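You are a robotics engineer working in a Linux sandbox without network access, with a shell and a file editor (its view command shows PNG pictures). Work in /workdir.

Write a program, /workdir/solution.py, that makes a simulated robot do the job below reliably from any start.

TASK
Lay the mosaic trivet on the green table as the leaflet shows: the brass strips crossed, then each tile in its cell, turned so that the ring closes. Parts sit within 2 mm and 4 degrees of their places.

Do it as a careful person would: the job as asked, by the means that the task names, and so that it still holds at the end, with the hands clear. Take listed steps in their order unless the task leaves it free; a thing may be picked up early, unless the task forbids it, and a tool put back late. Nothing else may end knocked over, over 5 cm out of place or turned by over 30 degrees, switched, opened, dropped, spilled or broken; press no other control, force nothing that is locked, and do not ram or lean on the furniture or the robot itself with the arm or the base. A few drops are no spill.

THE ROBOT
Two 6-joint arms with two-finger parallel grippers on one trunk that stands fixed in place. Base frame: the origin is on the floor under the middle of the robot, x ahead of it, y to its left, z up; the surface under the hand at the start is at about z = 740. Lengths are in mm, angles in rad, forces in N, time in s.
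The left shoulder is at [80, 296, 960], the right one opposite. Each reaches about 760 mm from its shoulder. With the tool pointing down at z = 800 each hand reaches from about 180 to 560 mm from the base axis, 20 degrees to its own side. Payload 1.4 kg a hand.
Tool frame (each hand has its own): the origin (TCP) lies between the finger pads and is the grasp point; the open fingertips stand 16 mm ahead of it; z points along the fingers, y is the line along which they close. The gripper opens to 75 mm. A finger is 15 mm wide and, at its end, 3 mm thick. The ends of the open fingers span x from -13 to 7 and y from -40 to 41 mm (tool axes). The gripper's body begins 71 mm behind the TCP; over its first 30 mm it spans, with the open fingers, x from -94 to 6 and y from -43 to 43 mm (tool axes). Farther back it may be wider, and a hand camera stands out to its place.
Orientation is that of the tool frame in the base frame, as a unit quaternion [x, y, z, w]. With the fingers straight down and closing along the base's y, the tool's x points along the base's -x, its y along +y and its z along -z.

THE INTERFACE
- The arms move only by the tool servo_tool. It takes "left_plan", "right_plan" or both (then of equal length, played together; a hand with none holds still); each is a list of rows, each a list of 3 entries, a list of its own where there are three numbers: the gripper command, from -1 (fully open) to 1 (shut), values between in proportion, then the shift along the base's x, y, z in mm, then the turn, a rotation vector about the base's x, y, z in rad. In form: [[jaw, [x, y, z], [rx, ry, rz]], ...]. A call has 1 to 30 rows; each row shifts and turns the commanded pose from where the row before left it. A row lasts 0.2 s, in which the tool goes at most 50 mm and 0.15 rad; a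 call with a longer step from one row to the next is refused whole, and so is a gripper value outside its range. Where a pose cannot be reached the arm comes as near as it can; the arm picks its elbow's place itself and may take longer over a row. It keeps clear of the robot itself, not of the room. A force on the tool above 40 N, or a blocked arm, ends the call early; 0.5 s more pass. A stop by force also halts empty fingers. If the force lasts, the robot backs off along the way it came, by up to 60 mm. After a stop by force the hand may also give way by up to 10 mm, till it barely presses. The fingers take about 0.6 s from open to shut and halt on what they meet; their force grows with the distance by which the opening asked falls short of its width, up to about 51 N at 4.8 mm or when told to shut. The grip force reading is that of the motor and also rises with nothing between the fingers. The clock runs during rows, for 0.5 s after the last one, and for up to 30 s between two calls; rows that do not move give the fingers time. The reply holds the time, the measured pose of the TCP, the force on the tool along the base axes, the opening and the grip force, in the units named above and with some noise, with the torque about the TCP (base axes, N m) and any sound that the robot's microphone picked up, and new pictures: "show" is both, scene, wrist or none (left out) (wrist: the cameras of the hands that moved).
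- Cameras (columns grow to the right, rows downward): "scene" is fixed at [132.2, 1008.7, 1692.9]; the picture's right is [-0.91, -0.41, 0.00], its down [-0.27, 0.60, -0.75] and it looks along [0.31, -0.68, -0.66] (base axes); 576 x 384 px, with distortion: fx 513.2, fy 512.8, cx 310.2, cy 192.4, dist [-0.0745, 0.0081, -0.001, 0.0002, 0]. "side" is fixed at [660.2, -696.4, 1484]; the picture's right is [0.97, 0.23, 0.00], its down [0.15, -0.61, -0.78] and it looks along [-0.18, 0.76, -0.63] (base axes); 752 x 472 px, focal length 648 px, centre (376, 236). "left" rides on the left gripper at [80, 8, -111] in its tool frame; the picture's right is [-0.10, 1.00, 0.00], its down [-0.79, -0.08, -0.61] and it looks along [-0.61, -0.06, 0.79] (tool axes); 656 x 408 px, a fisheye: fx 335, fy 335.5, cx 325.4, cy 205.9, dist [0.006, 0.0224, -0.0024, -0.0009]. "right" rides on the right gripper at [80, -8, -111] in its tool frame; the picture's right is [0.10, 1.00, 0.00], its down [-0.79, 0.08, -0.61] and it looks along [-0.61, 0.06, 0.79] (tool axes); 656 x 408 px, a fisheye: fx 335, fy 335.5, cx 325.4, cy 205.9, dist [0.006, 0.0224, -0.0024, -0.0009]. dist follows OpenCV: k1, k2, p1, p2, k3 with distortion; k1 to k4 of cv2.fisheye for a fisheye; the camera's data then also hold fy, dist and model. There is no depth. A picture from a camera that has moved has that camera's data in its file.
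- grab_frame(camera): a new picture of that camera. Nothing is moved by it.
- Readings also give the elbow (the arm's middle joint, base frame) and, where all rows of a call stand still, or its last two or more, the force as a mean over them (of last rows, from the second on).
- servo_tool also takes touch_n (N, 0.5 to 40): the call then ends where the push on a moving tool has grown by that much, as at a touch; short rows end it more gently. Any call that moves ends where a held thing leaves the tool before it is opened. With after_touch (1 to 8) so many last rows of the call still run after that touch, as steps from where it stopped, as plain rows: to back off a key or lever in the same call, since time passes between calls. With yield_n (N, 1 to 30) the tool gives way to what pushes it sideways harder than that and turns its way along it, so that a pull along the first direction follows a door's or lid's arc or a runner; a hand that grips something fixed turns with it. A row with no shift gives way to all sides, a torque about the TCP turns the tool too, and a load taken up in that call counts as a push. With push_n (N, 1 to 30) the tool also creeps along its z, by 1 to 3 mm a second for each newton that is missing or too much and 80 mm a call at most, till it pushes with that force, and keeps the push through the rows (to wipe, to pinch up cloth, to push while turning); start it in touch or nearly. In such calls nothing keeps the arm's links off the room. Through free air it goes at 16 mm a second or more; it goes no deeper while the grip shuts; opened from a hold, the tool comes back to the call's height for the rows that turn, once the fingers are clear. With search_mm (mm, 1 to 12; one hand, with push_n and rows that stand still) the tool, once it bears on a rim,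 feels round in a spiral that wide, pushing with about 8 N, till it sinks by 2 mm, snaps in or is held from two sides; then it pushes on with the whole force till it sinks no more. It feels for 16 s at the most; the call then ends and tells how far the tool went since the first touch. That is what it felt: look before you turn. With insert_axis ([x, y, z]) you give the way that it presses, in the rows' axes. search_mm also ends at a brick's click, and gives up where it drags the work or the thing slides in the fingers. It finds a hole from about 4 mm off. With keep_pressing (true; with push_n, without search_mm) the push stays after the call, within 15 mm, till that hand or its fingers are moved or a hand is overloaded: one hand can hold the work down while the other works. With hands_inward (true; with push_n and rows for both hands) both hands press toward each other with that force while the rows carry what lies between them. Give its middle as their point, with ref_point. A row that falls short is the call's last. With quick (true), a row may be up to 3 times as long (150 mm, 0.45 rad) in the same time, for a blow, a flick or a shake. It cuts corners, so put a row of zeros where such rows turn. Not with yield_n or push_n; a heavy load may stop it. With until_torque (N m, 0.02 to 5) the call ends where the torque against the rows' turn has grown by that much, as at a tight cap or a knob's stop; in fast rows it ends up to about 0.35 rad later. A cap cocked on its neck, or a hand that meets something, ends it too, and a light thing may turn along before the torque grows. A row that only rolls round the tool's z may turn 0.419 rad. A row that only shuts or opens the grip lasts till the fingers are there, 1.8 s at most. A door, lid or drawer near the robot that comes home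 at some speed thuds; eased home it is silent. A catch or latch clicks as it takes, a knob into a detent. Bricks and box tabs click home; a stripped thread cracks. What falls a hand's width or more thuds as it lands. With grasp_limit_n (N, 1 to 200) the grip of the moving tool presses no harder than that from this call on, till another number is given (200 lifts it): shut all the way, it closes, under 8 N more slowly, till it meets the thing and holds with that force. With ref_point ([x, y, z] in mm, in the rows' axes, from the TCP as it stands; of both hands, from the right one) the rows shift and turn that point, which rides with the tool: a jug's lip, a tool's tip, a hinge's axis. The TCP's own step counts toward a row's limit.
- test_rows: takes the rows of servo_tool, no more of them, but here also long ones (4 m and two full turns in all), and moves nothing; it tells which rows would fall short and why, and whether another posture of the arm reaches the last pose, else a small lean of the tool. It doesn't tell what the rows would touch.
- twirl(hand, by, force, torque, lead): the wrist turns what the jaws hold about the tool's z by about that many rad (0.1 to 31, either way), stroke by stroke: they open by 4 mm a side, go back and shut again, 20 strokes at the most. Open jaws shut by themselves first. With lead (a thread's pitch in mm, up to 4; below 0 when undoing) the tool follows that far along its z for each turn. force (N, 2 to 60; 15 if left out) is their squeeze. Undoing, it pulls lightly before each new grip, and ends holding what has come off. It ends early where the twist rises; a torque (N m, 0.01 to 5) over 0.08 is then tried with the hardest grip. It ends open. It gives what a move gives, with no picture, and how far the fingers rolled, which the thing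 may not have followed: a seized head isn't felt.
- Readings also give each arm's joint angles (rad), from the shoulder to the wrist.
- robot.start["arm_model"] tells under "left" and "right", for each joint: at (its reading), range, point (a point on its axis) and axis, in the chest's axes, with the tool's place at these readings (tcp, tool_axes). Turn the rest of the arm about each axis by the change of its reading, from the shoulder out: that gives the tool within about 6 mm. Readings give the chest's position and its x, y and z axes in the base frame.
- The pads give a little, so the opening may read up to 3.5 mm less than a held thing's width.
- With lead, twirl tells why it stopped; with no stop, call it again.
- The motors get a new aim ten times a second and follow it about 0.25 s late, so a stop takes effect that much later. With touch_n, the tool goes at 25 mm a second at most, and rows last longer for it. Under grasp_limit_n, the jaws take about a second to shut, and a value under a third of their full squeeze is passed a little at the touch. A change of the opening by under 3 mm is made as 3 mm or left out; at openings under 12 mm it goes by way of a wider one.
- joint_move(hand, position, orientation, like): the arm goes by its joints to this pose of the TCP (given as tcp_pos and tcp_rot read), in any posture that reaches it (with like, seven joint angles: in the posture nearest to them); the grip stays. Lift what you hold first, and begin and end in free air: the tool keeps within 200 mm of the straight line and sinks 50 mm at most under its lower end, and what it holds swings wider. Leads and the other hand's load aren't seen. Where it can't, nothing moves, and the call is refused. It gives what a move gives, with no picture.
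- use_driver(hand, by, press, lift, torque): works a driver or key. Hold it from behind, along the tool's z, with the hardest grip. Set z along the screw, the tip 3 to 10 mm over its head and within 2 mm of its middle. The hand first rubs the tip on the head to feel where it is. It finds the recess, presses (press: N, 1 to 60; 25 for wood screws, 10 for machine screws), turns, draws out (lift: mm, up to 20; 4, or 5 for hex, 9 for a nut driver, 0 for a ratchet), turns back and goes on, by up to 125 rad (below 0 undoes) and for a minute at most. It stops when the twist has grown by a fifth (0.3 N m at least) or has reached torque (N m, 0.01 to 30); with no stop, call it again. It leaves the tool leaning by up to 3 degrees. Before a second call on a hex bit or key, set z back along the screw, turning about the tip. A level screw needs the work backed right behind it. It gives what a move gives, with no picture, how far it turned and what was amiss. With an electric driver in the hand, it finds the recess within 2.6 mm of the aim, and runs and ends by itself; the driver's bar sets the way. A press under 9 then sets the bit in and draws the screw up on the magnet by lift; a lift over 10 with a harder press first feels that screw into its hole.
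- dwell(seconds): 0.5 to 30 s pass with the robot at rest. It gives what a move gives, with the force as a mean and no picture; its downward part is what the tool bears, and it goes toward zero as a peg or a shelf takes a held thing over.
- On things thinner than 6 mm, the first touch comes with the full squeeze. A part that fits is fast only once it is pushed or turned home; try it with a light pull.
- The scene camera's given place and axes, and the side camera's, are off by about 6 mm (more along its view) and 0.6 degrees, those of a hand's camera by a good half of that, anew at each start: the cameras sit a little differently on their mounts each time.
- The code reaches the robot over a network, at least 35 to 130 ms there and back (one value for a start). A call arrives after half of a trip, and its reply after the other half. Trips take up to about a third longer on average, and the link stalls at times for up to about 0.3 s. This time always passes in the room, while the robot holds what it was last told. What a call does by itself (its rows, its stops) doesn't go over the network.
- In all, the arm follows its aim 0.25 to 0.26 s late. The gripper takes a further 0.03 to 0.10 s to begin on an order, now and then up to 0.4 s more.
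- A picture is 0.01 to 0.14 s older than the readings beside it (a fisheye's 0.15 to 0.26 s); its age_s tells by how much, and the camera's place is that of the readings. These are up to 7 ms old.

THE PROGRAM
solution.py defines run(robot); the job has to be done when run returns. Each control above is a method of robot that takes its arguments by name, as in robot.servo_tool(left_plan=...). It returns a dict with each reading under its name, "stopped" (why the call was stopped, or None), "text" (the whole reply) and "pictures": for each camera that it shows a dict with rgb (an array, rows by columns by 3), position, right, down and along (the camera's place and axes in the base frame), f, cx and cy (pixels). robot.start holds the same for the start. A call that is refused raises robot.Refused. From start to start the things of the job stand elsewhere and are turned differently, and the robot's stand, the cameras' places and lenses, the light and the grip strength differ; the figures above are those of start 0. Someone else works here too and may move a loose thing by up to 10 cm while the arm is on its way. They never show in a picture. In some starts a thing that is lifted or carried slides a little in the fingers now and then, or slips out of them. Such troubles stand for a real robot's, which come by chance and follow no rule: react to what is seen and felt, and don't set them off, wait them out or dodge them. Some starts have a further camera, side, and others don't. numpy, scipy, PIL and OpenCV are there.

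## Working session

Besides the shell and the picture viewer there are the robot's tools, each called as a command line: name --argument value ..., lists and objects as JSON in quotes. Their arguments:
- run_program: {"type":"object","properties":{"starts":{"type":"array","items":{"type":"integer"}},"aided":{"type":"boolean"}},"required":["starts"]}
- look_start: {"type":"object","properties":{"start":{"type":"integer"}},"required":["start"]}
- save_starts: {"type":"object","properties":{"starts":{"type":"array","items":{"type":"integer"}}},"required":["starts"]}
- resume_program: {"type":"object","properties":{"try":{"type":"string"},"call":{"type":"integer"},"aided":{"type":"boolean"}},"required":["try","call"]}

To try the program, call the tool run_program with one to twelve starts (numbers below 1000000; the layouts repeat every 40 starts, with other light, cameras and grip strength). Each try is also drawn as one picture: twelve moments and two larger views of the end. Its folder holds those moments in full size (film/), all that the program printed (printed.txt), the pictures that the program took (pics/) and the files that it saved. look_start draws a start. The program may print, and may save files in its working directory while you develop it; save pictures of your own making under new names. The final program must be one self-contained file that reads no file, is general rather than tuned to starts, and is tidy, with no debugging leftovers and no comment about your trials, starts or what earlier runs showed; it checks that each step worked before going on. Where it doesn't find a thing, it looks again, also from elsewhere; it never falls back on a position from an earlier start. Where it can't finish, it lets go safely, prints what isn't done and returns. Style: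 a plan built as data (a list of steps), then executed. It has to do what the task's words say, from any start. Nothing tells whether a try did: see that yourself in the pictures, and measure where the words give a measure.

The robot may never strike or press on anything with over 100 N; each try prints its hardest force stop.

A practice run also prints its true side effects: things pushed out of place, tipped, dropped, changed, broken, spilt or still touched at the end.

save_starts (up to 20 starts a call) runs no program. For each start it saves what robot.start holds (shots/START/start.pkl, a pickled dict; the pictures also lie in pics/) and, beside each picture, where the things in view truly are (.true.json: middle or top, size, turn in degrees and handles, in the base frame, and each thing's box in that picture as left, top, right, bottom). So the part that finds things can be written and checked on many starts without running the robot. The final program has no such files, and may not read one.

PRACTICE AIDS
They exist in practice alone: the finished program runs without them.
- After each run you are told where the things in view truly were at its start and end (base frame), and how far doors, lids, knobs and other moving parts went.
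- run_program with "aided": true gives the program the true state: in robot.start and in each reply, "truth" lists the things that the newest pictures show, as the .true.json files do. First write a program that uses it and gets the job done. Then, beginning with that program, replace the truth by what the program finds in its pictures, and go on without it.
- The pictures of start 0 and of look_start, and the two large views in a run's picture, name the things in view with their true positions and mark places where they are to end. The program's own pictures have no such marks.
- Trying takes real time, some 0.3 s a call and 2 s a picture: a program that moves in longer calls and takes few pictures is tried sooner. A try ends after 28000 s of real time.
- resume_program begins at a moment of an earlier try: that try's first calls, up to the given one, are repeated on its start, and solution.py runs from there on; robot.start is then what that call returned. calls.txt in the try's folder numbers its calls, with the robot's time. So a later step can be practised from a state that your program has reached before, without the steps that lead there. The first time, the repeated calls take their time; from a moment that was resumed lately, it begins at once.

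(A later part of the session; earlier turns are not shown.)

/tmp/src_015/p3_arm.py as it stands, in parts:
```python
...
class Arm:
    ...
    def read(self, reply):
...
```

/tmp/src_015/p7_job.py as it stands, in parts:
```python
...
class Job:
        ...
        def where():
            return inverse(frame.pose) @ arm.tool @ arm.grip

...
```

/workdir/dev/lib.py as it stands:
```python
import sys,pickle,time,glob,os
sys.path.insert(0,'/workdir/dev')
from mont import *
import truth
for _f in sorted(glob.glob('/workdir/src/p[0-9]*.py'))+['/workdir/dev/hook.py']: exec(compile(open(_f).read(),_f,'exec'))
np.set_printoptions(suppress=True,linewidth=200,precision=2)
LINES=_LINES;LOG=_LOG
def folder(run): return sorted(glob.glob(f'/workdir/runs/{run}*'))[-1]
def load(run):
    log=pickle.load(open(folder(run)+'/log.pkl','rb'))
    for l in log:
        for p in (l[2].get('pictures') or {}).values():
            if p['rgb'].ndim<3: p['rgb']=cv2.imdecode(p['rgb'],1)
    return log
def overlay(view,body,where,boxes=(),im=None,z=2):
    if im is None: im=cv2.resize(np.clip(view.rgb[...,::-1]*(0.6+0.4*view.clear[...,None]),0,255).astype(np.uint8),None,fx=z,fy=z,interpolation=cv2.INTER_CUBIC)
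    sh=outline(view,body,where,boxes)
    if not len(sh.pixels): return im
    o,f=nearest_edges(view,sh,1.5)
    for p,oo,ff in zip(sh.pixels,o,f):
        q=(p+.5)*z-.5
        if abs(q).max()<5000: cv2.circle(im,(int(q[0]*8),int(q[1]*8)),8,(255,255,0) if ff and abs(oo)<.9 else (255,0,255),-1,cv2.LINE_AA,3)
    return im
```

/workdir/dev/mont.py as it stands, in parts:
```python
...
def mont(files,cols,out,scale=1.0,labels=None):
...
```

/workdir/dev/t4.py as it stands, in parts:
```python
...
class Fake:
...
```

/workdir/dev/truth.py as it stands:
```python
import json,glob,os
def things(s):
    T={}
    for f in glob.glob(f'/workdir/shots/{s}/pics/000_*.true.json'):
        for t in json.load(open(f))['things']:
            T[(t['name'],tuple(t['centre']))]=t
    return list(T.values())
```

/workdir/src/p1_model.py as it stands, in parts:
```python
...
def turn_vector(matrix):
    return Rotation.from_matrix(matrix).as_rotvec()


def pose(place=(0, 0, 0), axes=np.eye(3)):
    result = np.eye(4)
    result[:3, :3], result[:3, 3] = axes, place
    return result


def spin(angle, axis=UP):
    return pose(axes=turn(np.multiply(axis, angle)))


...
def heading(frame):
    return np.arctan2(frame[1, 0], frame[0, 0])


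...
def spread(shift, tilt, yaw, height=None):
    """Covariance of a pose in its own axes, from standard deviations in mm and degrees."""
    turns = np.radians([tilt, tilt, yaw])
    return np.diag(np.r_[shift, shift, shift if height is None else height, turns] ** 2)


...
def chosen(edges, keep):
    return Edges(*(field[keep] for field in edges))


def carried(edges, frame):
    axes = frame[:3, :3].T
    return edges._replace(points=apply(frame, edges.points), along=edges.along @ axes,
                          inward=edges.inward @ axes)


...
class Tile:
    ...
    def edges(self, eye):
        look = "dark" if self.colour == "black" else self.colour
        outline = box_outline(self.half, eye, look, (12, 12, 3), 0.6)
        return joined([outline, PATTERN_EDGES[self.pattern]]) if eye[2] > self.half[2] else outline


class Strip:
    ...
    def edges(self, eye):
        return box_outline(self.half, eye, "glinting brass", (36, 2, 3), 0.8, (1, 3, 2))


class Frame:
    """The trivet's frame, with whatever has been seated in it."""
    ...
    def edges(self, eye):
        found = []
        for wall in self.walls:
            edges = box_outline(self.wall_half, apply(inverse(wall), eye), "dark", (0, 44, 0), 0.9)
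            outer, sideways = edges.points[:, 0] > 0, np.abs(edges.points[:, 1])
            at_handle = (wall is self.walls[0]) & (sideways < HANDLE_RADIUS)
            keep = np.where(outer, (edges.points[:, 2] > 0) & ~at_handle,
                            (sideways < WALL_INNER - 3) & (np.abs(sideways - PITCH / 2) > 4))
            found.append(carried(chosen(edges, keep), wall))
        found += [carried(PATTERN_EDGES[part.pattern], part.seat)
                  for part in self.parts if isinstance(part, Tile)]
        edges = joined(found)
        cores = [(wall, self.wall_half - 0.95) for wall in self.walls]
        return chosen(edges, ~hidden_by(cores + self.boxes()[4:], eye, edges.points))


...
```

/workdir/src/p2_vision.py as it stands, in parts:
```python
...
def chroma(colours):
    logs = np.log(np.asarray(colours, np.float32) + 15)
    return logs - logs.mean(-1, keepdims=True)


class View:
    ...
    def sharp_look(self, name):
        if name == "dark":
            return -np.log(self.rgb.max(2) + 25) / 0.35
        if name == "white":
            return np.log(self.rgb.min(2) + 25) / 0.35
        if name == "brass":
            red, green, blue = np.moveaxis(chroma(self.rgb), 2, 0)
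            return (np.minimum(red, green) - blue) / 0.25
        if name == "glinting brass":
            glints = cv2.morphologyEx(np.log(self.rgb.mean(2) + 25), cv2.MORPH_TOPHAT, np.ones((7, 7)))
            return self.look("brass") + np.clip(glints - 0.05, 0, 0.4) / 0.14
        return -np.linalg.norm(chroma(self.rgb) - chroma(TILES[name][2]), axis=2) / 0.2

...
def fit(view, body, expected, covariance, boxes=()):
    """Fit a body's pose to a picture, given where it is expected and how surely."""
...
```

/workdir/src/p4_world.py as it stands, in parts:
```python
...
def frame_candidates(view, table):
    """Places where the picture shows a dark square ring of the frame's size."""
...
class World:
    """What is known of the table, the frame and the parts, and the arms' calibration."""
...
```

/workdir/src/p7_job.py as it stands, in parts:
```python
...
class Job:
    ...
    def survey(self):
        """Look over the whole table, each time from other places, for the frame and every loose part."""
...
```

```bash
cd /workdir && cat src/p7_job.py; cat dev/hook.py; cat dev/t4.py; cat dev/t9.py
```

```text
# ---------------------------------------------------------------------------- doing the job

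# Where the left hand looks from: x, y, height over the table, yaw and lean. The right mirrors it.
SURVEY = ((280, 340, 180, 0, -17), (440, 350, 180, 0, 0), (560, 300, 160, -10, 20),
          (540, 90, 160, -20, 22), (420, 70, 170, -10, 2), (270, 90, 170, -20, -12))
SURVEY_SHIFTS = ((0, 0, 0), (-25, -35, 22), (15, 40, -22))

# A part goes in tilted, so that one corner or end leads. A leg of its way takes some rows and
# ends with the lead so far short of its place, so deep under the rim and so far aside, and with
# the part so tilted and so turned about the lead (degrees). Aims beyond a contact press on it.
Leg = namedtuple("Leg", "rows short depth aside tilt swing")
Way = namedtuple("Way", "hover catch home aim proud release")
STRIP_WAY = Way(Leg(0, 2.5, -5, 0, 3.5, 0),
                (Leg(3, 2.5, 3, 0, 3.5, 0), Leg(2, 2.5, 5, 3, 3.5, 0), Leg(4, 2.5, 6, -3, 3.5, 0),
                 Leg(2, 2.5, 7, 0, 3.5, 0)),
                (Leg(3, -4, 9, 0, 3.5, 0), Leg(2, -6, 10, 2.5, 3.5, 0), Leg(4, -6, 11, -2.5, 3.5, 0),
                 Leg(3, -6, 12, 0, 1, 0), Leg(3, -6, 13, 0, 0, 2), Leg(6, -6, 14, 0, 0, -2),
                 Leg(3, -3, 16, 0, 0, 0)),
                (1.6, 1.3, 4, 0.8), 2.5, 14.0)
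TILE_WAY = Way(Leg(0, 2.5, -5, 0, 4.5, 0),
               (Leg(5, 2.5, 7, 0, 4.5, 0),),
               (Leg(4, -5, 8, 0, 4.5, 0), Leg(2, -5, 9, 0, 3.5, 2), Leg(4, -5, 10, 0, 2, -2),
                Leg(3, -3, 13, 0, 0, 0)),
               (2.0, 2.0, 4.5, 1.0), 7.0, 53.0)


def strip_doubt(along, across, height, pitch, yaw):
    return np.diag(np.r_[along, across, height, np.radians([0.1, pitch, yaw])] ** 2)


class Job:
    def __init__(self, robot):
        self.world = World(robot.start)
        self.planner = Planner(self.world)
        self.motion = Motion(robot, self.world, self.planner)
        self.arms = list(self.world.arms.values())
        self.surveys = 0
        self.sure = False

    # ---- looking

    def survey(self):
        """Look over the whole table, each time from other places, for the frame and every loose part."""
        world, taken = self.world, []
        ahead, aside, swing = SURVEY_SHIFTS[self.surveys % len(SURVEY_SHIFTS)]
        self.surveys += 1
        for arm in self.arms:
            self.motion.set_jaws(arm, OPEN)
        for stations in zip(SURVEY, SURVEY[::-1]):
            self.motion.play({arm: self.planner.path(arm, hand_pose(
                (x + ahead, (y + aside) * arm.side, world.table + height), (yaw + swing) * arm.side, lean))
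                for arm, (x, y, height, yaw, lean) in zip(self.arms, stations)})
            pictures = self.motion.pictures(self.arms)
            taken += [(arm, arm.joints, pictures[arm.hand]) for arm in self.arms]
        if world.frame.pose is None:
            for arm in self.arms:
                arm.find_mount([picture for owner, _, picture in taken if owner is arm])
        shots = [(arm, joints, arm.view(picture, joints)) for arm, joints, picture in taken]
        if not world.find_frame(shots):
            raise Trouble("the frame wasn't found")
        world.find_parts([view for _, _, view in shots])
        dbg_world(world)  #D

    def looks_at(self, part, count):
        """Pictures of a part from some unlike viewpoints, taken as they are asked for."""
        for arm, tool in islice(self.planner.views_of(part), count):
            self.motion.set_jaws(arm, OPEN)
            self.motion.travel(arm, tool)
            yield arm, self.motion.look(arm)

    def sight_frame(self, arm, view):
        """Find the frame in a close picture, which tells where the hand truly is."""
        boxes = [(part.pose, part.half) for part in self.world.loose_parts()]
        if arm.held:
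            boxes.append((arm.tool @ arm.grip, arm.held.half))
        found = any(self.world.sight_frame(arm, arm.joints, view, boxes, doubt)
                    for doubt in (spread(0.3, 0.01, 0.1, 0.01), spread(8, 0.01, 4, 0.01)))
        if found:
            arm.correction = view.eye @ inverse(arm.tool_at(arm.joints) @ arm.mount)
        return found

    def sight_part(self, view, part, doubt):
        boxes = self.world.boxes(part)
        seen = fit(view, part, part.pose, doubt, boxes)
        show(view, part, seen, boxes, part.name)  #D
        dbg("    part sup %.2f vis %.2f" % (seen.support, seen.visible), dbg_step(part.pose, seen.pose))  #D
        if seen.support < 0.5 or seen.visible < 0.25:
            raise Trouble(f"the {part.name} isn't where it was")
        part.pose = seen.pose

    def sight_held(self, arm):
        """See how the part sits in the fingers and where they are over the frame."""
        arm.correction = np.eye(4)
        view, part = self.motion.look(arm), arm.held
        self.check_grip(arm)
        doubts = ((spread(2, 2, 1), spread(5, 7, 2)) if isinstance(part, Tile)
                  else (strip_doubt(3, 0.7, 0.5, 0.3, 0.7), strip_doubt(8, 1, 2, 2, 1)))
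        for doubt, least in zip(doubts, (0.7, 0.5)):
            seen = fit(view, part, arm.tool @ arm.grip, doubt)
            show(view, part, seen, (), "held")  #D
            dbg("    held sup %.2f vis %.2f" % (seen.support, seen.visible), dbg_step(arm.tool @ arm.grip, seen.pose))  #D
            if seen.support > least:
                arm.grip = inverse(arm.tool) @ seen.pose
                break
        if not self.sight_frame(arm, view):
            raise Trouble("the frame isn't where it was")

    def inspect(self, strip):
        """Look at a strip from its side, to see how it lies and where its notches are."""
        for _, view in self.looks_at(strip, 3):
            boxes = self.world.boxes(strip)
            seen = strip_fit(view, strip.pose, self.world.table, boxes)
            show(view, strip, seen, boxes, "side")  #D
            evidence = notch_evidence(view, seen.pose)
            dbg("    side sup %.2f vis %.2f notch %.2f" % (seen.support, seen.visible, evidence), seen.pose[:3, 3], np.degrees(seen.pose[2, :2]))  #D
            if seen.support > 0.65 and seen.visible > 0.5 and abs(evidence) > 0.6:
                strip.pose = seen.pose
                if abs(strip.pose[2, 0]) < 0.035 and abs(strip.pose[2, 2]) > 0.9:
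                    strip.pose = pose(seen.pose[:3, 3]) @ spin(heading(seen.pose))
                strip.pose = strip.pose @ spin(0 if evidence > 0 else np.pi, AHEAD)
                strip.inspected = True
                return
        raise Trouble("a strip isn't where it was")

    def shows_seated(self, view, part, seat):
        where, tile = self.world.frame.pose @ seat, isinstance(part, Tile)
        boxes = [box for box in self.world.boxes(part) if not np.allclose(box[0], where)]
        seen = fit(view, part, where, spread(0.6, 3, 0.8, 3) if tile else strip_doubt(0.6, 0.6, 3, 2, 0.3), boxes)
        show(view, part, seen, boxes, "seat")  #D
        off = apply(inverse(where) @ seen.pose, part_points(part)) - part_points(part)
        dbg("    SEAT sup %.2f vis %.2f" % (seen.support, seen.visible), dbg_step(where, seen.pose, self.world.frame.pose), np.abs(off).max(0))  #D
        return seen.support > 0.55 and seen.visible > 0.3 and np.abs(off).max() < 2.3

    def confirm(self, part, seat):
        """Whether the part is in its seat, as seen from up to three sides."""
        part.pose = self.world.frame.pose @ seat
        return any(self.sight_frame(arm, view) and self.shows_seated(view, part, seat)
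                   for arm, view in self.looks_at(part, 3))

    # ---- picking up and setting down

    def align(self, arm, target, point, within):
        """Settle till a point that rides with the tool is near enough along, across, in height and in yaw."""
        across = target[:3, 1] * (1, 1, 0)
        for attempt in range(6):
            miss = (arm.tool @ point - target @ point)[:3] @ np.c_[np.cross(across, UP), across, UP]
            miss = np.r_[miss, np.degrees(world_step(target, arm.tool)[5])]
            dbg("    align", miss.round(1))  #D
            if np.abs(miss / within).max() < 1 + 0.15 * attempt:
                return
            self.motion.settle(arm, target)
        raise Trouble("the hand doesn't get to its place")

    def check_grip(self, arm):
        if not -3.6 < arm.width - 2 * arm.held.half[1] < 1.5 or arm.width < 0.6:
            part, arm.held = arm.held, None
            raise Trouble(f"the {part.name} isn't between the fingers")

    def pick(self, arm, part, hold):
        motion, tile = self.motion, isinstance(part, Tile)
        motion.set_jaws(arm, opening(part))
        grasp = part.pose @ hold
        motion.travel(arm, pose(UP * HOVER + unit(grasp[:3, 0] * (1, 1, 0)) * (0 if tile else 35)) @ grasp)
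        self.sight_part(motion.look(arm), part, spread(8, 2, 6, 4) if tile else strip_doubt(6, 5, 3, 0.3, 3))
        motion.play({arm: [arm.joints_for(pose(UP * 22) @ part.pose @ hold) + arm.sag]}, 15.0)
        motion.settle(arm, pose(UP * 1) @ part.pose @ hold)
        self.sight_part(motion.look(arm), part, spread(2, 1, 2) if tile else strip_doubt(0.8, 2, 0.5, 0.1, 1))
        self.align(arm, part.pose @ hold, np.r_[0, 0, FINGERTIP[2], 1], (4, 3, 1.8, 2.5) if tile else (4, 1.5, 2, 1.2))
        motion.set_jaws(arm, 0)
        dbg("    width", arm.width)  #D
        slip = step_between(inverse(hold), inverse(arm.tool) @ part.pose)
        closing = np.tile(np.abs(hold[:3, 1]) > 0.5, 2)
        arm.held, arm.grip = part, stepped(inverse(hold), slip * (closing ^ [True, True, True, False, False, False]))
        self.check_grip(arm)
        motion.rise(arm, 30)

    def let_go(self, arm, width):
        self.motion.relax(arm)
        arm.held.pose, arm.held = arm.tool @ arm.grip, None
        self.motion.set_jaws(arm, width)
        self.motion.rise(arm, 30)

    def set_down(self, arm, goal):
        part = arm.held
        self.motion.travel(arm, pose(UP * 15) @ goal @ inverse(arm.grip))
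        self.motion.glide(arm, [(7, pose(UP * -7) @ goal @ inverse(arm.grip))], 5)
        self.let_go(arm, opening(part))

    # ---- putting in

    def leading_corner(self, arm, seat):
        """The direction, in the frame's axes, of the end or corner that goes in first: one that the camera sees."""
        lead = np.round(unit((seat @ inverse(arm.grip))[:3, 0] * (1, 1, 0)))
        if isinstance(arm.held, Strip):
            return lead
        sideways = np.cross(UP, lead)
        beside = [np.linalg.norm((other.seat - seat)[:3, 3] - PITCH * sideways) < 9 for other in self.world.frame.parts]
        return lead - sideways if any(beside) else lead + sideways

    def insert(self, arm, seat):
        """Lower the part's lead into its seat, push it against the sides there, and then all of it down."""
        frame, motion, part = self.world.frame, self.motion, arm.held
        way = TILE_WAY if isinstance(part, Tile) else STRIP_WAY
        lead = self.leading_corner(arm, seat)
        corner = seat[:3, 3] + lead * part.half[0] - UP * part.half[2]
        leading = inverse(seat) @ np.r_[corner, 1]

        def tool(leg):
            place = corner - lead * leg.short + np.cross(UP, lead) * leg.aside + UP * (WALL_HEIGHT - leg.depth)
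            axes = turn(UP * np.radians(leg.swing)) @ turn(np.cross(UP, lead) * np.radians(leg.tilt))
            return frame.pose @ pose(place, axes) @ pose(-corner) @ seat @ inverse(arm.grip)

        def follow(legs, tail):
            motion.glide(arm, [(leg.rows, tool(leg)) for leg in legs], tail)
            where = inverse(frame.pose) @ arm.tool @ arm.grip
            dbg("    went lead", ((where @ leading)[:3] - corner).round(1), dbg_step(seat, where, np.eye(4)), lead[:2], arm.width)  #D
            return where

        motion.travel(arm, tool(way.hover._replace(depth=-20)))
        for _ in range(4):
            self.sight_held(arm)
            motion.settle(arm, tool(way.hover))
            self.sight_frame(arm, motion.look(arm))
            self.align(arm, tool(way.hover), arm.grip @ leading, way.aim)
            if (follow(way.catch, 3) @ leading)[2] < WALL_HEIGHT - 1.8:
                if (follow(way.home, 4) - seat)[2, 3] < way.proud:
                    return self.let_go(arm, way.release)
            self.motion.look(arm)  #D
            motion.rise(arm, 22)
        raise Trouble(f"the {part.name} doesn't go in")

    def lay(self, part, seats):
        """Bring a part to one of its seats, by way of a better place for grasping if need be."""
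        frame = self.world.frame
        for _ in range(4):
            move, final = self.planner.route(part, [frame.pose @ seat for seat in seats])
            if move is None:
                raise Trouble(f"the {part.name} is out of reach")
            dbg("  move", part.name, move.arm.hand, "cost %.1f" % move.cost, final, "lean %.0f" % np.degrees(np.arcsin(-(part.pose @ move.hold)[2, 0])), "from", part.pose[:2, 3].round(), "to", move.goal[:2, 3].round())  #D
            seat = min(seats, key=lambda seat: np.abs(frame.pose @ seat - move.goal).sum())
            self.pick(move.arm, part, move.hold)
            if not final:
                self.set_down(move.arm, move.goal)
                continue
            self.insert(move.arm, seat)
            view = self.motion.look(move.arm) if isinstance(part, Tile) else None
            if not (view and self.sight_frame(move.arm, view) and self.shows_seated(view, part, seat)
                    or self.confirm(part, seat)):
                raise Trouble(f"the {part.name} isn't in its seat")
            part.seat = seat
            return frame.parts.append(part)
        raise Trouble(f"the {part.name} doesn't get to its seat")

    def lay_strip(self, seat):
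        loose = [part for part in self.world.loose_parts() if isinstance(part, Strip)]
        for strip in sorted(loose, key=lambda strip: np.linalg.norm((strip.pose - self.world.frame.pose)[:2, 3])):
            if not strip.inspected:
                self.inspect(strip)
            if strip.pose[2, 2] * seat[2, 2] > 0.9:
                return self.lay(strip, [seat, seat @ spin(np.pi)])
        raise Trouble("no strip stands the right way up")

    def lay_tile(self, colour):
        tile = self.world.tiles[colour]
        if tile.pose is None:
            raise Trouble(f"the {tile.name} wasn't found")
        seats = [tile.home @ spin(quarter * np.pi / 2) for quarter in range(4 if tile.pattern == "centre" else 1)]
        self.lay(tile, seats)

    # ---- going through the plan

    def free_hands(self):
        """Lift the hands off whatever they touch, and set down what they hold on bare table."""
        for arm in self.arms:
            if arm.held and arm.width < 0.6:
                arm.held = None
            if not arm.held:
                self.motion.set_jaws(arm, min(arm.width + 14, OPEN))
            if arm.tool[2, 3] < self.world.table + 70:
                self.motion.rise(arm, 30)
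        for arm in self.arms:
            if arm.held:
                self.set_down(arm, self.planner.resting_place(arm))

    def attempt(self, step):
        """Do a step, starting afresh from a new look at the table after any trouble."""
        for _ in range(ATTEMPTS):
            try:
                if not self.sure:
                    self.free_hands()
                    self.survey()
                    self.sure = True
                step.action(self, step.subject)
                return True
            except Trouble as trouble:
                print(f"{step.name}: {trouble}")
                dbg("TROUBLE", trouble)  #D
                self.planner.troubled += [(arm, arm.tool) for arm in self.arms]
                self.sure = False
        return False

    def leave(self):
        for _ in range(3):
            try:
                self.free_hands()
                for arm in self.arms:
                    self.motion.park(arm)
                return
            except Trouble as trouble:
                print(f"clearing the hands: {trouble}")


# ---------------------------------------------------------------------------- the plan

# A step that is needed has to be done before any later one can be.
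Step = namedtuple("Step", "name action subject needed")
NOTCHES_UP = pose((0, 0, STRIP_HALF[2])) @ spin(np.pi / 2)
NOTCHES_DOWN = pose((0, 0, STRIP_HALF[2])) @ spin(np.pi, AHEAD)
ATTEMPTS = 4

PLAN = [
    Step("lower strip near the handle", Job.lay_strip, pose(AHEAD * PITCH / 2) @ NOTCHES_UP, True),
    Step("lower strip far from the handle", Job.lay_strip, pose(-AHEAD * PITCH / 2) @ NOTCHES_UP, True),
    Step("upper strip on the left", Job.lay_strip, pose(LEFT * PITCH / 2) @ NOTCHES_DOWN, True),
    Step("upper strip on the right", Job.lay_strip, pose(-LEFT * PITCH / 2) @ NOTCHES_DOWN, True),
    *(Step(f"{colour} tile", Job.lay_tile, colour, False)
      for colour in ("black", "purple", "teal", "red", "orange", "brown", "yellow", "green", "blue")),
]


def run(robot):
    job, undone = Job(robot), []
    for index, step in enumerate(PLAN):
        dbg("STEP", step.name)  #D
        if not job.attempt(step):
            undone += PLAN[index:] if step.needed else [step]
            if step.needed:
                break
    job.leave()
    print("Not done: " + ", ".join(step.name for step in undone) if undone else "The trivet is laid.")


# ======================= development hook
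import pickle as _pickle, traceback as _tb, time as _time, os as _os
np.set_printoptions(suppress=True, linewidth=200, precision=1)
_LOG, _LINES, _SHOW, _FITS = [], [], None, []
def dbg(*a, level=1):
    line = "%3d " % (len(_LOG) - 1) + " ".join(str(x) for x in a)
    _LINES.append(line)
    if level == 0: print(line)
def dbg_step(a, b, axes=None):
    s = world_step(a, b)
    R = (a if axes is None else axes)[:3, :3]
    return "%s %s" % ((s[:3] @ R).round(1), np.degrees(s[3:] @ R).round(1))
def dbg_world(w):
    dbg("strips", [t.pose[:3, 3].round().tolist() for t in w.strips])
    dbg("tiles", {c: t.pose[:3, 3].round().tolist() if t.pose is not None else None for c, t in w.tiles.items()})
    dbg("errors", [(a.errors * np.r_[[1000] * 6, 1, 1, 1]).round() for a in w.arms.values()])
def show(view, body, seen, boxes, name):
    shape = outline(view, body, seen.pose, boxes)
    if len(shape.pixels):
        o, f = nearest_edges(view, shape, 1.5)
        _FITS.append((len(_LOG) - 1, name, shape.pixels.astype(np.float32), f & (np.abs(o) < .9)))
class _Logged:
    def __init__(s, robot):
        s.robot, s.start, s.Refused = robot, robot.start, robot.Refused
        s.note("start", {}, robot.start)
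    def note(s, name, k, r):
        r = dict(r)
        r["pictures"] = {c: {**p, "rgb": cv2.imencode(".png", np.asarray(p["rgb"]), [cv2.IMWRITE_PNG_COMPRESSION, 1])[1]} for c, p in (r.get("pictures") or {}).items()}
        _LOG.append((name, k, r))
    def __getattr__(s, name):
        def call(**k):
            r = getattr(s.robot, name)(**k)
            for p in (r.get("pictures") or {}).values(): p["_n"] = len(_LOG)
            s.note(name, k, r)
            if r.get("stopped"): dbg("STOPPED", r["stopped"][:150], level=0)
            for key in r:
                if "sound" in key or "heard" in key: dbg("SOUND", r[key], level=0)
            return r
        return call
_run = run
def run(robot):
    t0 = _time.process_time()
    try:
        _run(_Logged(robot))
    except Exception:
        print(_tb.format_exc()[-700:]); _LINES.append(_tb.format_exc())
    finally:
        print("calls", len(_LOG), "pictures", sum(len(l[2]["pictures"]) for l in _LOG), "cpu %.0f" % (_time.process_time() - t0))
        open("trace.txt", "w").write("\n".join(_LINES) + "\n")
        _pickle.dump(_LOG, open("log.pkl", "wb")); _pickle.dump(_FITS, open("fits.pkl", "wb")); _pickle.dump(_FITARGS, open("fitargs.pkl", "wb"))
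_FITARGS = []
def dbg_fit(view, body, expected, covariance, boxes, best):
    import sys as _s
    kind = ("frame", [(getattr(p, "colour", None), p.seat) for p in body.parts]) if isinstance(body, Frame) else ("tile", body.colour) if isinstance(body, Tile) else ("strip", None) if isinstance(body, Strip) else None
    f = _s._getframe(2); names = [f.f_code.co_name, f.f_back.f_code.co_name]
    if kind and getattr(view, "origin", None): _FITARGS.append(dict(origin=view.origin, eye=view.eye.copy(), kind=kind, expected=expected, cov=covariance, boxes=list(boxes), by=names, best=tuple(best)))
_view0 = Arm.view
def _view(self, picture, joints):
    v = _view0(self, picture, joints); v.origin = (picture.get("_n"), self.hand, self.mount, self.width); return v
Arm.view = _view
from lib import *
# offline check of the survey and the planner on the recorded surveys
class Fake:
    Refused=Exception
    def __init__(s,log): s.log=log;s.start=log[0][2];s.i=0
    def servo_tool(s,show='none',**k):
        if show=='wrist': s.i+=1
        return s.log[s.i][2]
for n in sys.argv[1:]:
    del LINES[:];t0=time.time()
    job=Job(Fake(load(f'009_start{n}')));job.survey();W=job.world
    print(n,'%.0f s'%(time.time()-t0),[l[-20:].split()[-1] for l in LINES if 'frame sup' in l][-7:],[l[9:] for l in LINES if l[4:9]=='frame'],sum(t.pose is not None for t in W.tiles.values()),[l[13:17] for l in LINES if 'strip?' in l],len(W.strips))
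    pickle.dump(W,open(f'/tmp/w{n}.pkl','wb'))
    out=[]
    for c,t in W.tiles.items():
        t0=time.time();m,f=job.planner.route(t,[W.frame.pose@t.home])
        out.append('%s:%s'%(c[:3],'NONE' if m is None else '%s%.1f%s/%d'%(m.arm.hand[0],m.cost,'' if f else 'S',round(np.degrees(np.arcsin(-(t.pose@m.hold)[2,0]))))))
    for st in W.strips:
        out.append('looks%d'%len(list(job.planner.views_of(st))))
    print('   ',*out,'%.1f'%(time.time()-t0))
from lib import *
exec(open('/workdir/dev/t4.py').read().split('for n in')[0])
orig=World.calibrate;ims=[];L=[]
def cal(s,arm,j,view,seen):
    st=step_between(s.frame.pose,seen.pose);im=overlay(view,s.frame,seen.pose,z=1.6)[::-1,::-1].copy()
    c=view.project(seen.pose[:3,3][None])[0]*1.6;c=np.array(im.shape[1::-1])-c;x,y=np.clip(c-[260,190],0,np.array(im.shape[1::-1])-[520,380]).astype(int)
    ok=orig(s,arm,j,view,seen);print(n,arm.hand,LINES[-1][-10:],st[:3].round(),np.degrees(st[3:]).round(1),'dist %.0f'%np.linalg.norm((view.eye-seen.pose)[:3,3]))
    if (not ok or n=='20') and len(ims)<9 and not any(view is v for v in V): ims.append(im[y:y+380,x:x+520]);L.append(n+LINES[-1][-10:]);V.append(view)
    return ok
World.calibrate=cal;V=[]
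World.find_parts=lambda *a:0
for n in sys.argv[1:]:
    job=Job(Fake(load(f'009_start{n}')));job.survey()
mont(ims,3,'/workdir/view/a.png',1,L)
```

```bash
cd /workdir && cat dev/lib.py && cp -r src /tmp/src_016pre && python - <<'E'
import re
p='/workdir/src/p1_model.py'
s=open(p).read()
s=s.replace("""            found.append(carried(chosen(edges, keep), wall))
""","""            edges = edges._replace(looks=np.where(outer, "dark", "grey"))
            found.append(carried(chosen(edges, keep), wall))
""")
open(p,'w').write(s)
p='/workdir/src/p2_vision.py'
s=open(p).read()
s=s.replace("""        if name == "brass":
""","""        if name == "grey":
            red, _, blue = np.moveaxis(chroma(self.rgb), 2, 0)
            return (blue - red) / 0.25
        if name == "brass":
""")
open(p,'w').write(s)
E
cd dev && (python t9.py 0 5 7 12 16 > /tmp/a.txt & python t9.py 19 20 23 25 26 > /tmp/b.txt; wait); cat /tmp/a.txt /tmp/b.txt | awk '{print}' | cut -c1-110 | awk 'NR%1==0' | grep -v "chi [0-9]\.[0-9]" | head -60; wc -l /tmp/a.txt /tmp/b.txt
```

```text
import sys,pickle,time,glob,os
sys.path.insert(0,'/workdir/dev')
from mont import *
import truth
for _f in sorted(glob.glob('/workdir/src/p[0-9]*.py'))+['/workdir/dev/hook.py']: exec(compile(open(_f).read(),_f,'exec'))
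np.set_printoptions(suppress=True,linewidth=200,precision=2)
LINES=_LINES;LOG=_LOG
def folder(run): return sorted(glob.glob(f'/workdir/runs/{run}*'))[-1]
def load(run):
    log=pickle.load(open(folder(run)+'/log.pkl','rb'))
    for l in log:
        for p in (l[2].get('pictures') or {}).values():
            if p['rgb'].ndim<3: p['rgb']=cv2.imdecode(p['rgb'],1)
    return log
def overlay(view,body,where,boxes=(),im=None,z=2):
    if im is None: im=cv2.resize(np.clip(view.rgb[...,::-1]*(0.6+0.4*view.clear[...,None]),0,255).astype(np.uint8),None,fx=z,fy=z,interpolation=cv2.INTER_CUBIC)
    sh=outline(view,body,where,boxes)
    if not len(sh.pixels): return im
    o,f=nearest_edges(view,sh,1.5)
    for p,oo,ff in zip(sh.pixels,o,f):
        q=(p+.5)*z-.5
        if abs(q).max()<5000: cv2.circle(im,(int(q[0]*8),int(q[1]*8)),8,(255,255,0) if ff and abs(oo)<.9 else (255,0,255),-1,cv2.LINE_AA,3)
    return im
0 left 0 chi 35.3 [-8. 13. 14.] [-0.3  0.9 -0.4] dist 391
0 right 0 chi 21.9 [-1.  8. -6.] [1.5 1.2 0.2] dist 390
0 left 0 chi 36.5 [-18.  12.  14.] [-0.3  0.9 -0.4] dist 391
0 right 0 chi 18.5 [-1.  0. -9.] [0.7 0.7 0.4] dist 389
5 left 0 chi 42.1 [ 8. 14.  1.] [ 2.3 -0.1  0.6] dist 455
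5 left 0 chi 42.5 [ 8. 14.  0.] [ 2.3 -0.1  0.6] dist 455
7 right 0 chi 49.0 [ 4. -8.  0.] [-3.2  0.2 -0.5] dist 419
7 right 0 chi 47.0 [ 3. -8.  1.] [-3.1  0.1 -0.5] dist 419
12 left 0 chi 39.6 [-10.   9.   3.] [ 2.2 -0.3  0.2] dist 376
12 left 0 chi 42.8 [-5. 12.  4.] [ 2.3 -0.3  0.3] dist 376
19 right 0 chi 52.5 [ 0. -6. -2.] [-3.3  0.  -0.5] dist 421
19 right 0 chi 55.2 [ 0. -7. -2.] [-3.4  0.  -0.4] dist 421
20 right  chi 135.5 [-2. -3. 12.] [-4.4 -2.5 -2.7] dist 257
20 left 0 chi 10.1 [-7.  8. 11.] [-0.   0.5  0.6] dist 443
20 right  chi 141.7 [-2. -6. 11.] [-4.8 -2.7 -2.7] dist 257
23 right 0 chi 10.7 [-0.  9. 17.] [ 3.4  0.2 -4.4] dist 295
23 left 0 chi 43.5 [-6. 14.  4.] [ 2.  -0.   0.6] dist 457
23 left 0 chi 42.3 [-6. 14.  3.] [ 2.  -0.1  0.5] dist 457
25 left 0 chi 57.3 [ 8. -1. -7.] [-1.9  1.2  0.1] dist 465
25 left 0 chi 60.2 [ 7. -1. -8.] [-1.9  1.2  0. ] dist 465
  34 /tmp/a.txt
  26 /tmp/b.txt
  60 totalTraceback (most recent call last):
  File "/workdir/dev/t9.py", line 13, in <module>
    job=Job(Fake(load(f'009_start{n}')));job.survey()
                                         ~~~~~~~~~~^^
  File "/workdir/src/p7_job.py", line 62, in survey
    raise Trouble("the frame wasn't found")
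lib.Trouble: the frame wasn't found
```

```bash
cd /workdir/dev && python t9.py 0 5 7 20 | cut -c1-100 | tail -3
```

```text
20 right  chi 141.7 [-2. -6. 11.] [-4.8 -2.7 -2.7] dist 257
20 left 00 chi 2.1 [  8. -20. -14.] [-2.3  0.7 -1.2] dist 413
20 left 00 chi 5.9 [-3.  6.  4.] [-0.2  0.8  0.3] dist 448
```

View /workdir/view/a.png

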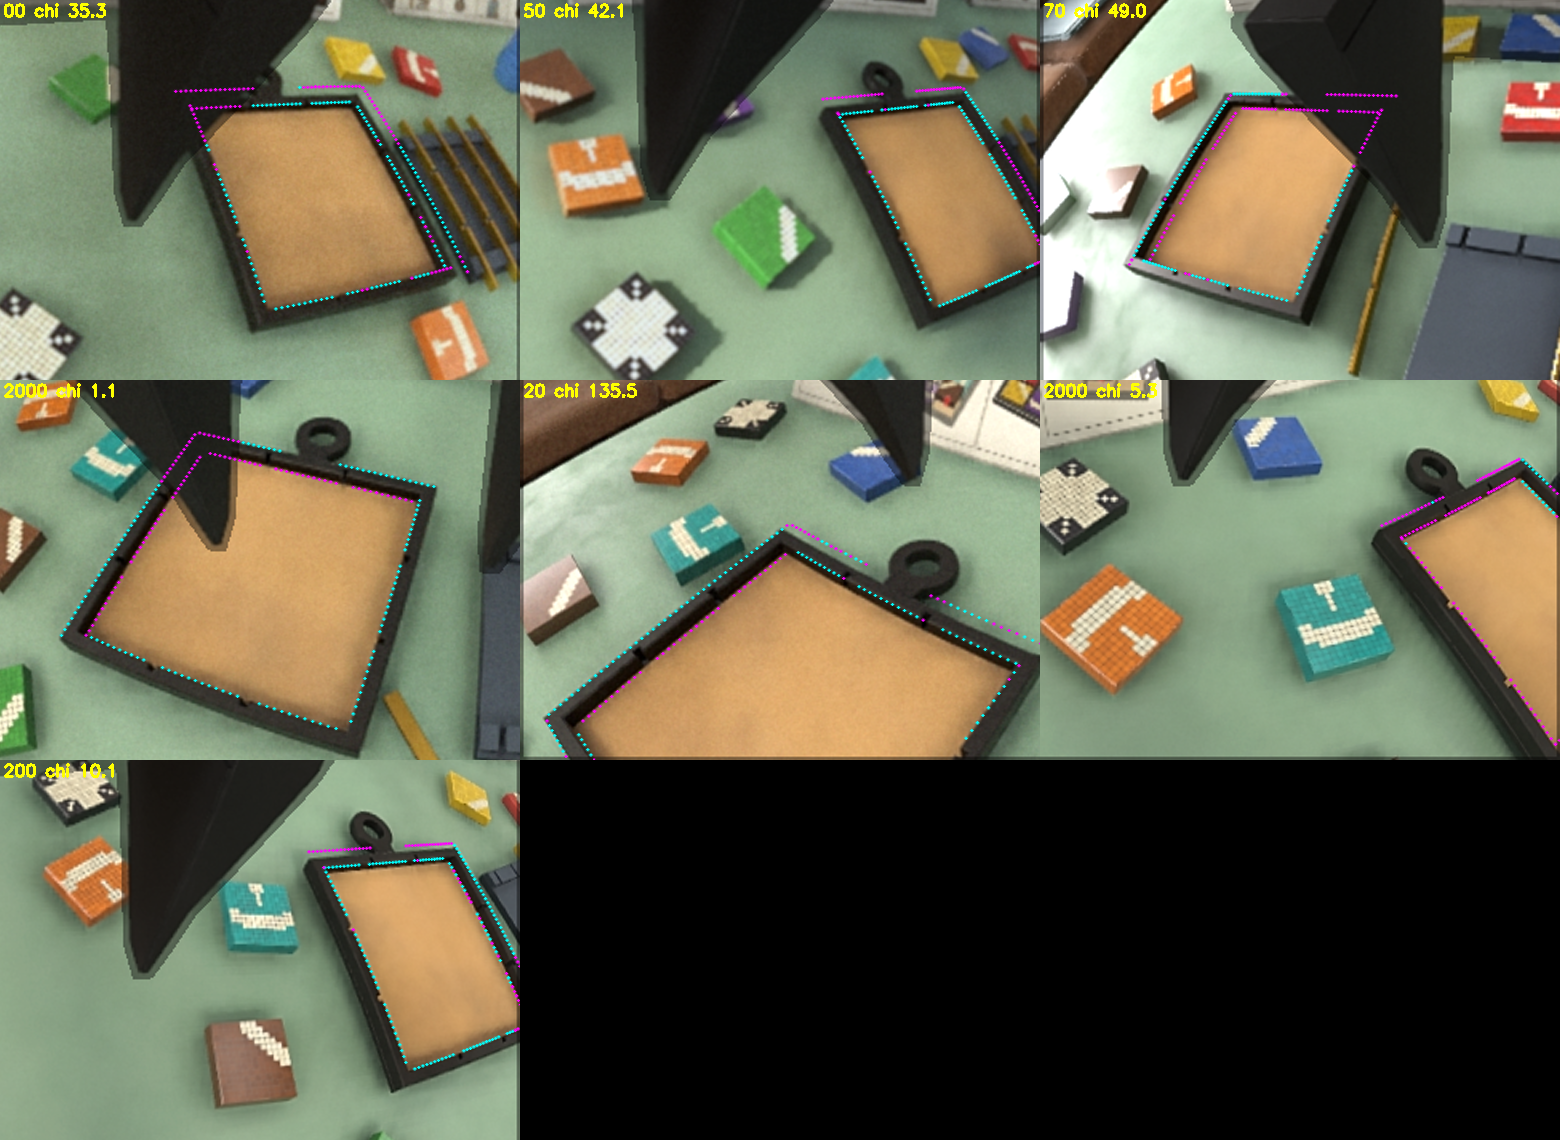

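```bash
cd /workdir && python - <<'E'
p='/workdir/src/p2_vision.py'
s=open(p).read()
s=s.replace("""            red, _, blue = np.moveaxis(chroma(self.rgb), 2, 0)
            return (blue - red) / 0.25
""","""            return -np.ptp(self.rgb, axis=2) / 20
""")
open(p,'w').write(s)
E
cd dev && (python t9.py 0 5 7 12 16 > /tmp/a.txt & python t9.py 19 20 23 25 26 > /tmp/b.txt; wait); cat /tmp/a.txt /tmp/b.txt | cut -c1-110 | grep -v "chi [0-9]\.[0-9]" | head -60; wc -l /tmp/a.txt /tmp/b.txt
```

```text
0 left 0 chi 75.7 [-8.  5.  8.] [-2.   2.6 -1.3] dist 400
0 left 0 chi 75.7 [-8.  5.  8.] [-2.1  2.5 -1.3] dist 400
5 right 0 chi 56.9 [ -5. -13.   2.] [-4.  -1.4 -1.9] dist 395
5 right 0 chi 55.6 [ -5. -13.   2.] [-4.  -1.5 -2. ] dist 395
7 right 0 chi 95.0 [-1. -2. -1.] [-2.3 -1.2 -1.3] dist 345
7 right 0 chi 95.7 [-1. -2. -0.] [-2.3 -1.2 -1.3] dist 345
16 right 0 chi 22.3 [ 3.  3. -7.] [-1.2 -0.6 -0.4] dist 382
16 right 0 chi 22.2 [ 3.  2. -7.] [-1.3 -0.6 -0.4] dist 382
19 right 0 chi 94.7 [-2. -1. -1.] [-2.1 -1.4 -1.1] dist 340
19 right 0 chi 95.0 [-2. -1. -1.] [-2.1 -1.4 -1. ] dist 340
20 left 0 chi 20.8 [37. -7.  1.] [-2.9 -5.9  0.4] dist 486
25 left  chi 116.8 [  3.  14. -25.] [ 4.1 -2.6  1.3] dist 469
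25 left 0 chi 60.3 [ 5.  1. -8.] [ 0.  -2.4  0.8] dist 262
25 left 0 chi 42.1 [  6.   9. -17.] [ 1.9 -2.2  0.8] dist 395
25 right 0 chi 34.6 [-4.  2. -8.] [-1.9 -0.8 -1.2] dist 472
25 left  chi 124.5 [  1.  14. -27.] [ 4.2 -2.6  1.3] dist 469
25 left 0 chi 63.6 [ 6.  3. -9.] [ 0.3 -2.5  0.8] dist 262
25 left 0 chi 46.9 [  4.  11. -19.] [ 2.1 -2.2  0.8] dist 395
25 right 0 chi 36.7 [ -2.   1. -10.] [-2.1 -0.8 -1.1] dist 472
26 right 0 chi 15.9 [-7. -7. -7.] [-1.5  0.3 -0.1] dist 473
26 right 0 chi 14.6 [-6. -7. -7.] [-1.5  0.4 -0.2] dist 474
  66 /tmp/a.txt
  64 /tmp/b.txt
 130 total
```

```bash
cd /workdir/dev && sed -i "s/(not ok or n=='20')/(not ok)/" t9.py && python t9.py 0 5 7 25 | cut -c1-100 | tail -1
```

```text
25 right 0 chi 36.7 [ -2.   1. -10.] [-2.1 -0.8 -1.1] dist 472
```

View /workdir/view/a.png

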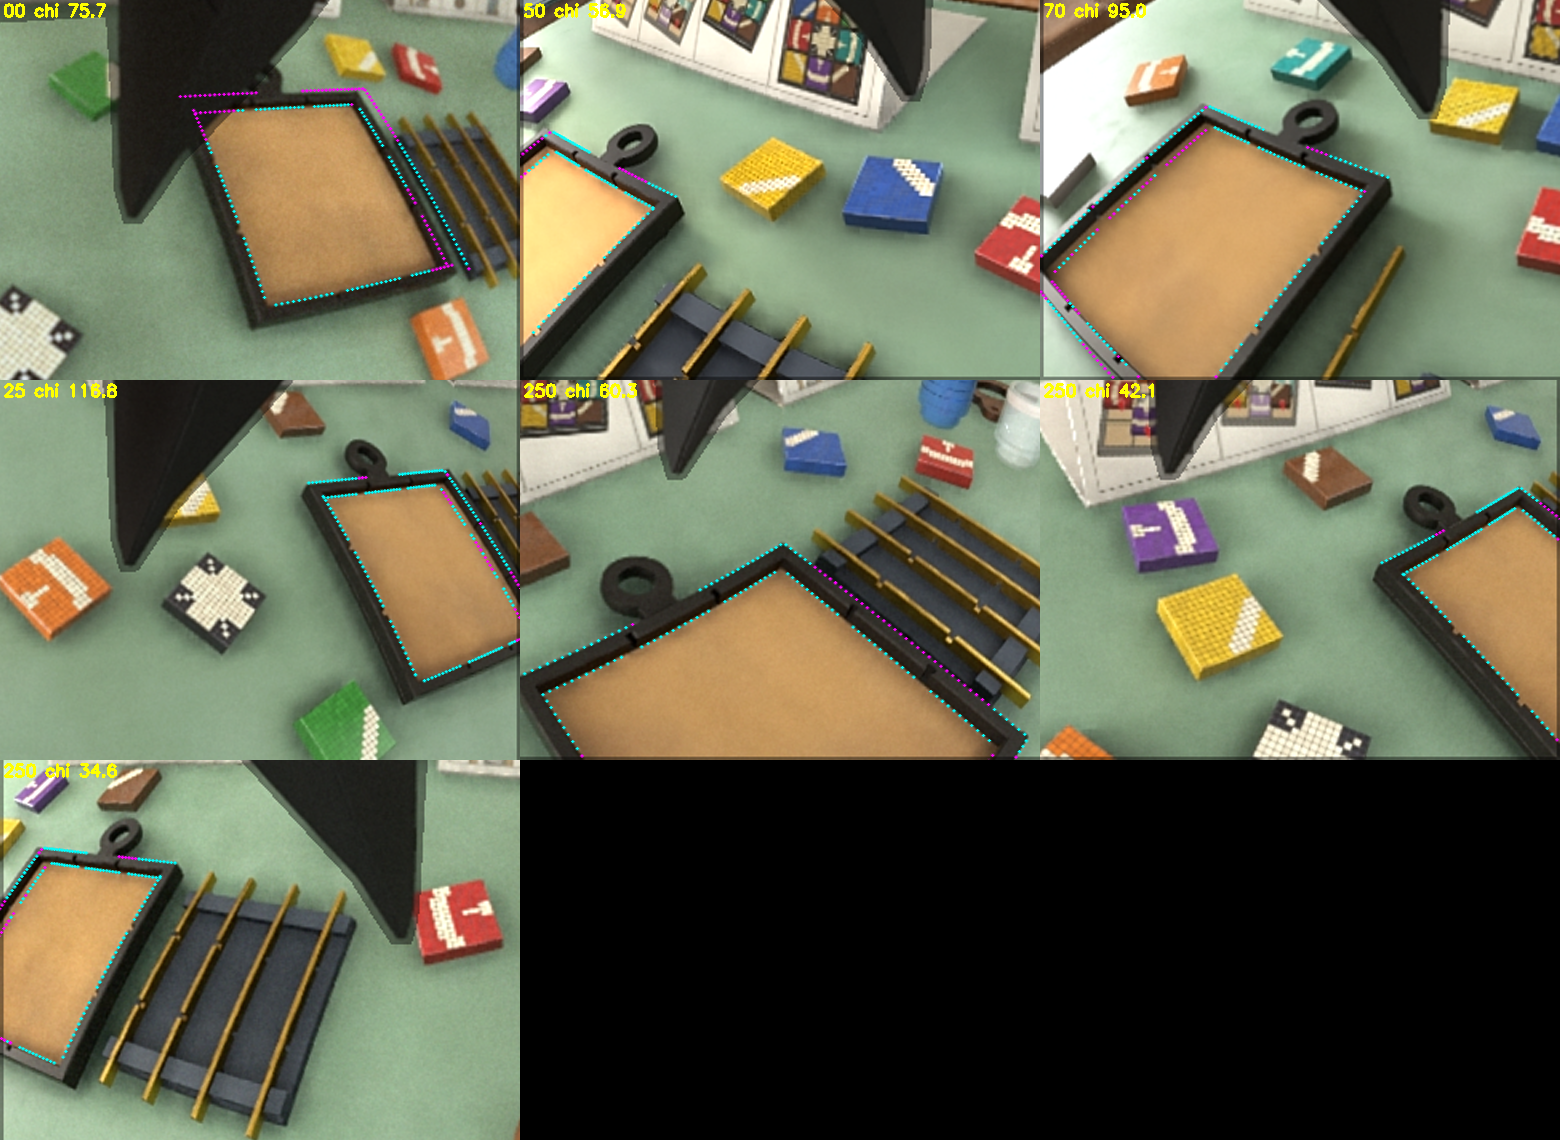

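```bash
cd /workdir/dev && cat > t10.py <<'E'
from lib import *
exec(open('/workdir/dev/t4.py').read().split('for n in')[0])
of=World.frame_fits
def ff(s,shots):
    r=of(s,shots);s.FF=r;return r
World.frame_fits=ff
World.find_parts=lambda *a:0
for n in sys.argv[1:]:
    del LINES[:]
    job=Job(Fake(load(f'009_start{n}')));t0=time.time()
    try: job.survey()
    except Trouble as e: print(e)
    chis=[l.split()[-1] for l in LINES if 'frame sup' in l][-len(job.world.FF):]
    print(n,'%.0fs'%(time.time()-t0),job.world.frame.pose[:3,3].round(),'%.1f'%np.degrees(heading(job.world.frame.pose)),' | '.join('%s %.2f %.2f %.0f chi %s'%(sh[0].hand[0],se.support,se.visible,np.linalg.norm(l[:3,3]),c) for (l,se,sh),c in zip(job.world.FF,chis)))
E
(python t10.py 0 5 7 12 16 > /tmp/a.txt & python t10.py 19 20 23 25 26 > /tmp/b.txt; wait); cat /tmp/a.txt /tmp/b.txt
```

```text
0 5s [533. 110. 752.] 0.0 l 1.00 0.59 242 chi 0.0 | l 0.99 0.83 319 chi 0.8 | r 0.88 1.00 348 chi 0.0 | r 0.97 0.67 387 chi 1.0 | l 0.68 0.85 400 chi 75.7
5 5s [481.   7. 752.] 0.1 l 0.98 0.81 309 chi 0.2 | r 0.99 0.62 270 chi 0.1 | r 0.98 0.84 320 chi 0.3 | l 0.94 0.64 265 chi 1.3 | r 0.95 0.79 474 chi 6.3 | l 0.96 0.46 399 chi 2.2 | l 0.84 0.88 469 chi 3.5 | r 0.81 0.41 395 chi 55.6
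7 7s [531. -91. 752.] 0.2 r 0.96 0.66 254 chi 0.0 | r 0.97 0.83 333 chi 0.5 | l 0.90 0.99 335 chi 0.0 | r 0.89 0.79 423 chi 2.5 | r 0.76 0.83 345 chi 95.7 | l 0.83 0.65 372 chi 1.2
12 4s [481. 109. 752.] -0.1 l 0.98 0.91 292 chi 0.1 | l 0.96 1.00 387 chi 3.2 | r 0.98 0.81 361 chi 0.0 | l 0.98 0.34 224 chi 1.0 | r 0.94 0.65 331 chi 0.3 | l 0.91 0.45 308 chi 0.9 | l 0.97 0.45 442 chi 3.1
16 5s [483. -40. 751.] -0.0 r 1.00 0.77 307 chi 0.3 | l 0.97 0.78 295 chi 0.0 | l 0.99 0.77 332 chi 1.1 | r 0.93 0.57 252 chi 0.9 | r 0.91 1.00 441 chi 3.3 | r 0.85 0.51 379 chi 22.2 | l 0.91 0.40 444 chi 2.1
19 5s [531. -92. 752.] 0.0 r 0.96 0.67 250 chi 0.0 | r 0.99 0.88 329 chi 0.7 | l 0.87 1.00 346 chi 0.1 | r 0.92 0.81 424 chi 2.1 | l 0.91 0.69 380 chi 1.2 | r 0.75 0.80 340 chi 95.0 | l 0.94 0.47 472 chi 3.9
20 5s [489.   6. 749.] -1.2 r 0.98 0.66 268 chi 0.1 | r 0.99 0.82 322 chi 0.3 | l 0.88 0.88 478 chi 0.4 | l 0.94 0.46 397 chi 4.4 | r 0.86 0.80 478 chi 3.8 | r 0.91 0.42 405 chi 0.5
23 5s [482.   8. 752.] -0.3 l 0.99 0.64 270 chi 0.0 | l 0.98 0.80 315 chi 1.2 | r 0.96 0.81 317 chi 0.0 | l 0.95 0.92 472 chi 3.0 | l 0.95 0.47 395 chi 0.7
25 5s [483.   5. 753.] -0.1 r 0.97 0.61 264 chi 0.2 | r 0.99 0.70 316 chi 1.3 | l 0.80 0.85 303 chi 0.2 | l 0.85 0.88 469 chi 124.5 | l 0.70 0.62 262 chi 63.6 | l 0.93 0.44 395 chi 46.9 | r 0.87 0.69 472 chi 36.7
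26 5s [479.   9. 752.] -0.5 l 0.98 0.88 304 chi 0.1 | r 0.99 0.81 329 chi 0.5 | r 0.99 0.62 279 chi 0.7 | l 0.96 0.77 466 chi 1.8 | l 0.95 0.40 387 chi 1.7 | r 0.87 0.76 475 chi 14.6 | r 0.87 0.39 398 chi 2.9
```

```bash
cd /workdir/dev && cat > t11.py <<'E'
from lib import *
exec(open('/workdir/dev/t4.py').read().split('for n in')[0])
def ff(s,shots):
    ims=[];L=[]
    for arm,j,view in shots:
        c=frame_candidates(view,s.table)[:1]
        for _,x,y,a in c:
            seen=fit(view,Frame(),pose((x,y,752))@spin(a),spread(6,3,3,12))
            print(arm.hand,'%.2f'%_,x,y,'%.0f'%np.degrees(a),'%.2f %.2f'%(seen.support,seen.visible),seen.pose[:3,3].round(),np.degrees(turn_vector(seen.pose[:3,:3])).round(1))
            if arm.hand=='left': ims.append(overlay(view,Frame(),seen.pose,z=1.1)[::-1,::-1].copy());L.append('%.2f'%seen.support)
    print([ (a.mount[:3,3].round(1)) for a in s.arms.values()])
    mont(ims,2,'/workdir/view/a.png',1,L);sys.exit()
World.frame_fits=ff
job=Job(Fake(load(f'009_start{sys.argv[1]}')));job.survey()
E
python t11.py 20
```

```text
left 0.39 498 -168 -5 0.37 0.79 [ 496. -168.  755.] [ 0.  -4.4 -0.6]
right 0.26 222 140 0 0.11 0.96 [217. 137. 759.] [-2.8  2.2  0.5]
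left 0.28 514 8 -10 0.88 0.88 [519.   3. 753.] [-2.9 -5.9  0.2]
right 0.64 474 8 0 0.99 0.82 [478.  10. 751.] [ 0.9  1.3 -0.9]
left 0.32 518 8 0 0.94 0.46 [509.   2. 761.] [-2.7 -7.   0.3]
right 0.48 478 12 0 0.98 0.66 [479.  12. 754.] [ 1.1  1.  -0.3]
left 0.39 486 -208 0 0.28 0.64 [ 490. -221.  758.] [-7.  -3.2 -2.2]
right 0.35 482 8 0 0.91 0.42 [481.  12. 757.] [ 0.8  0.7 -0.4]
right 0.58 482 4 0 0.86 0.80 [484.  12. 754.] [ 0.9  0.9 -0.8]
left 0.25 226 -204 0 0.08 0.94 [ 212. -202.  759.] [ 0.9  0.5 -1.3]
right 0.54 478 4 0 0.95 0.69 [480.   8. 751.] [ 0.6  1.3 -1. ]
[array([  79.2,    8.6, -107.3]), array([  82.8,   -8.5, -111.5])]
```

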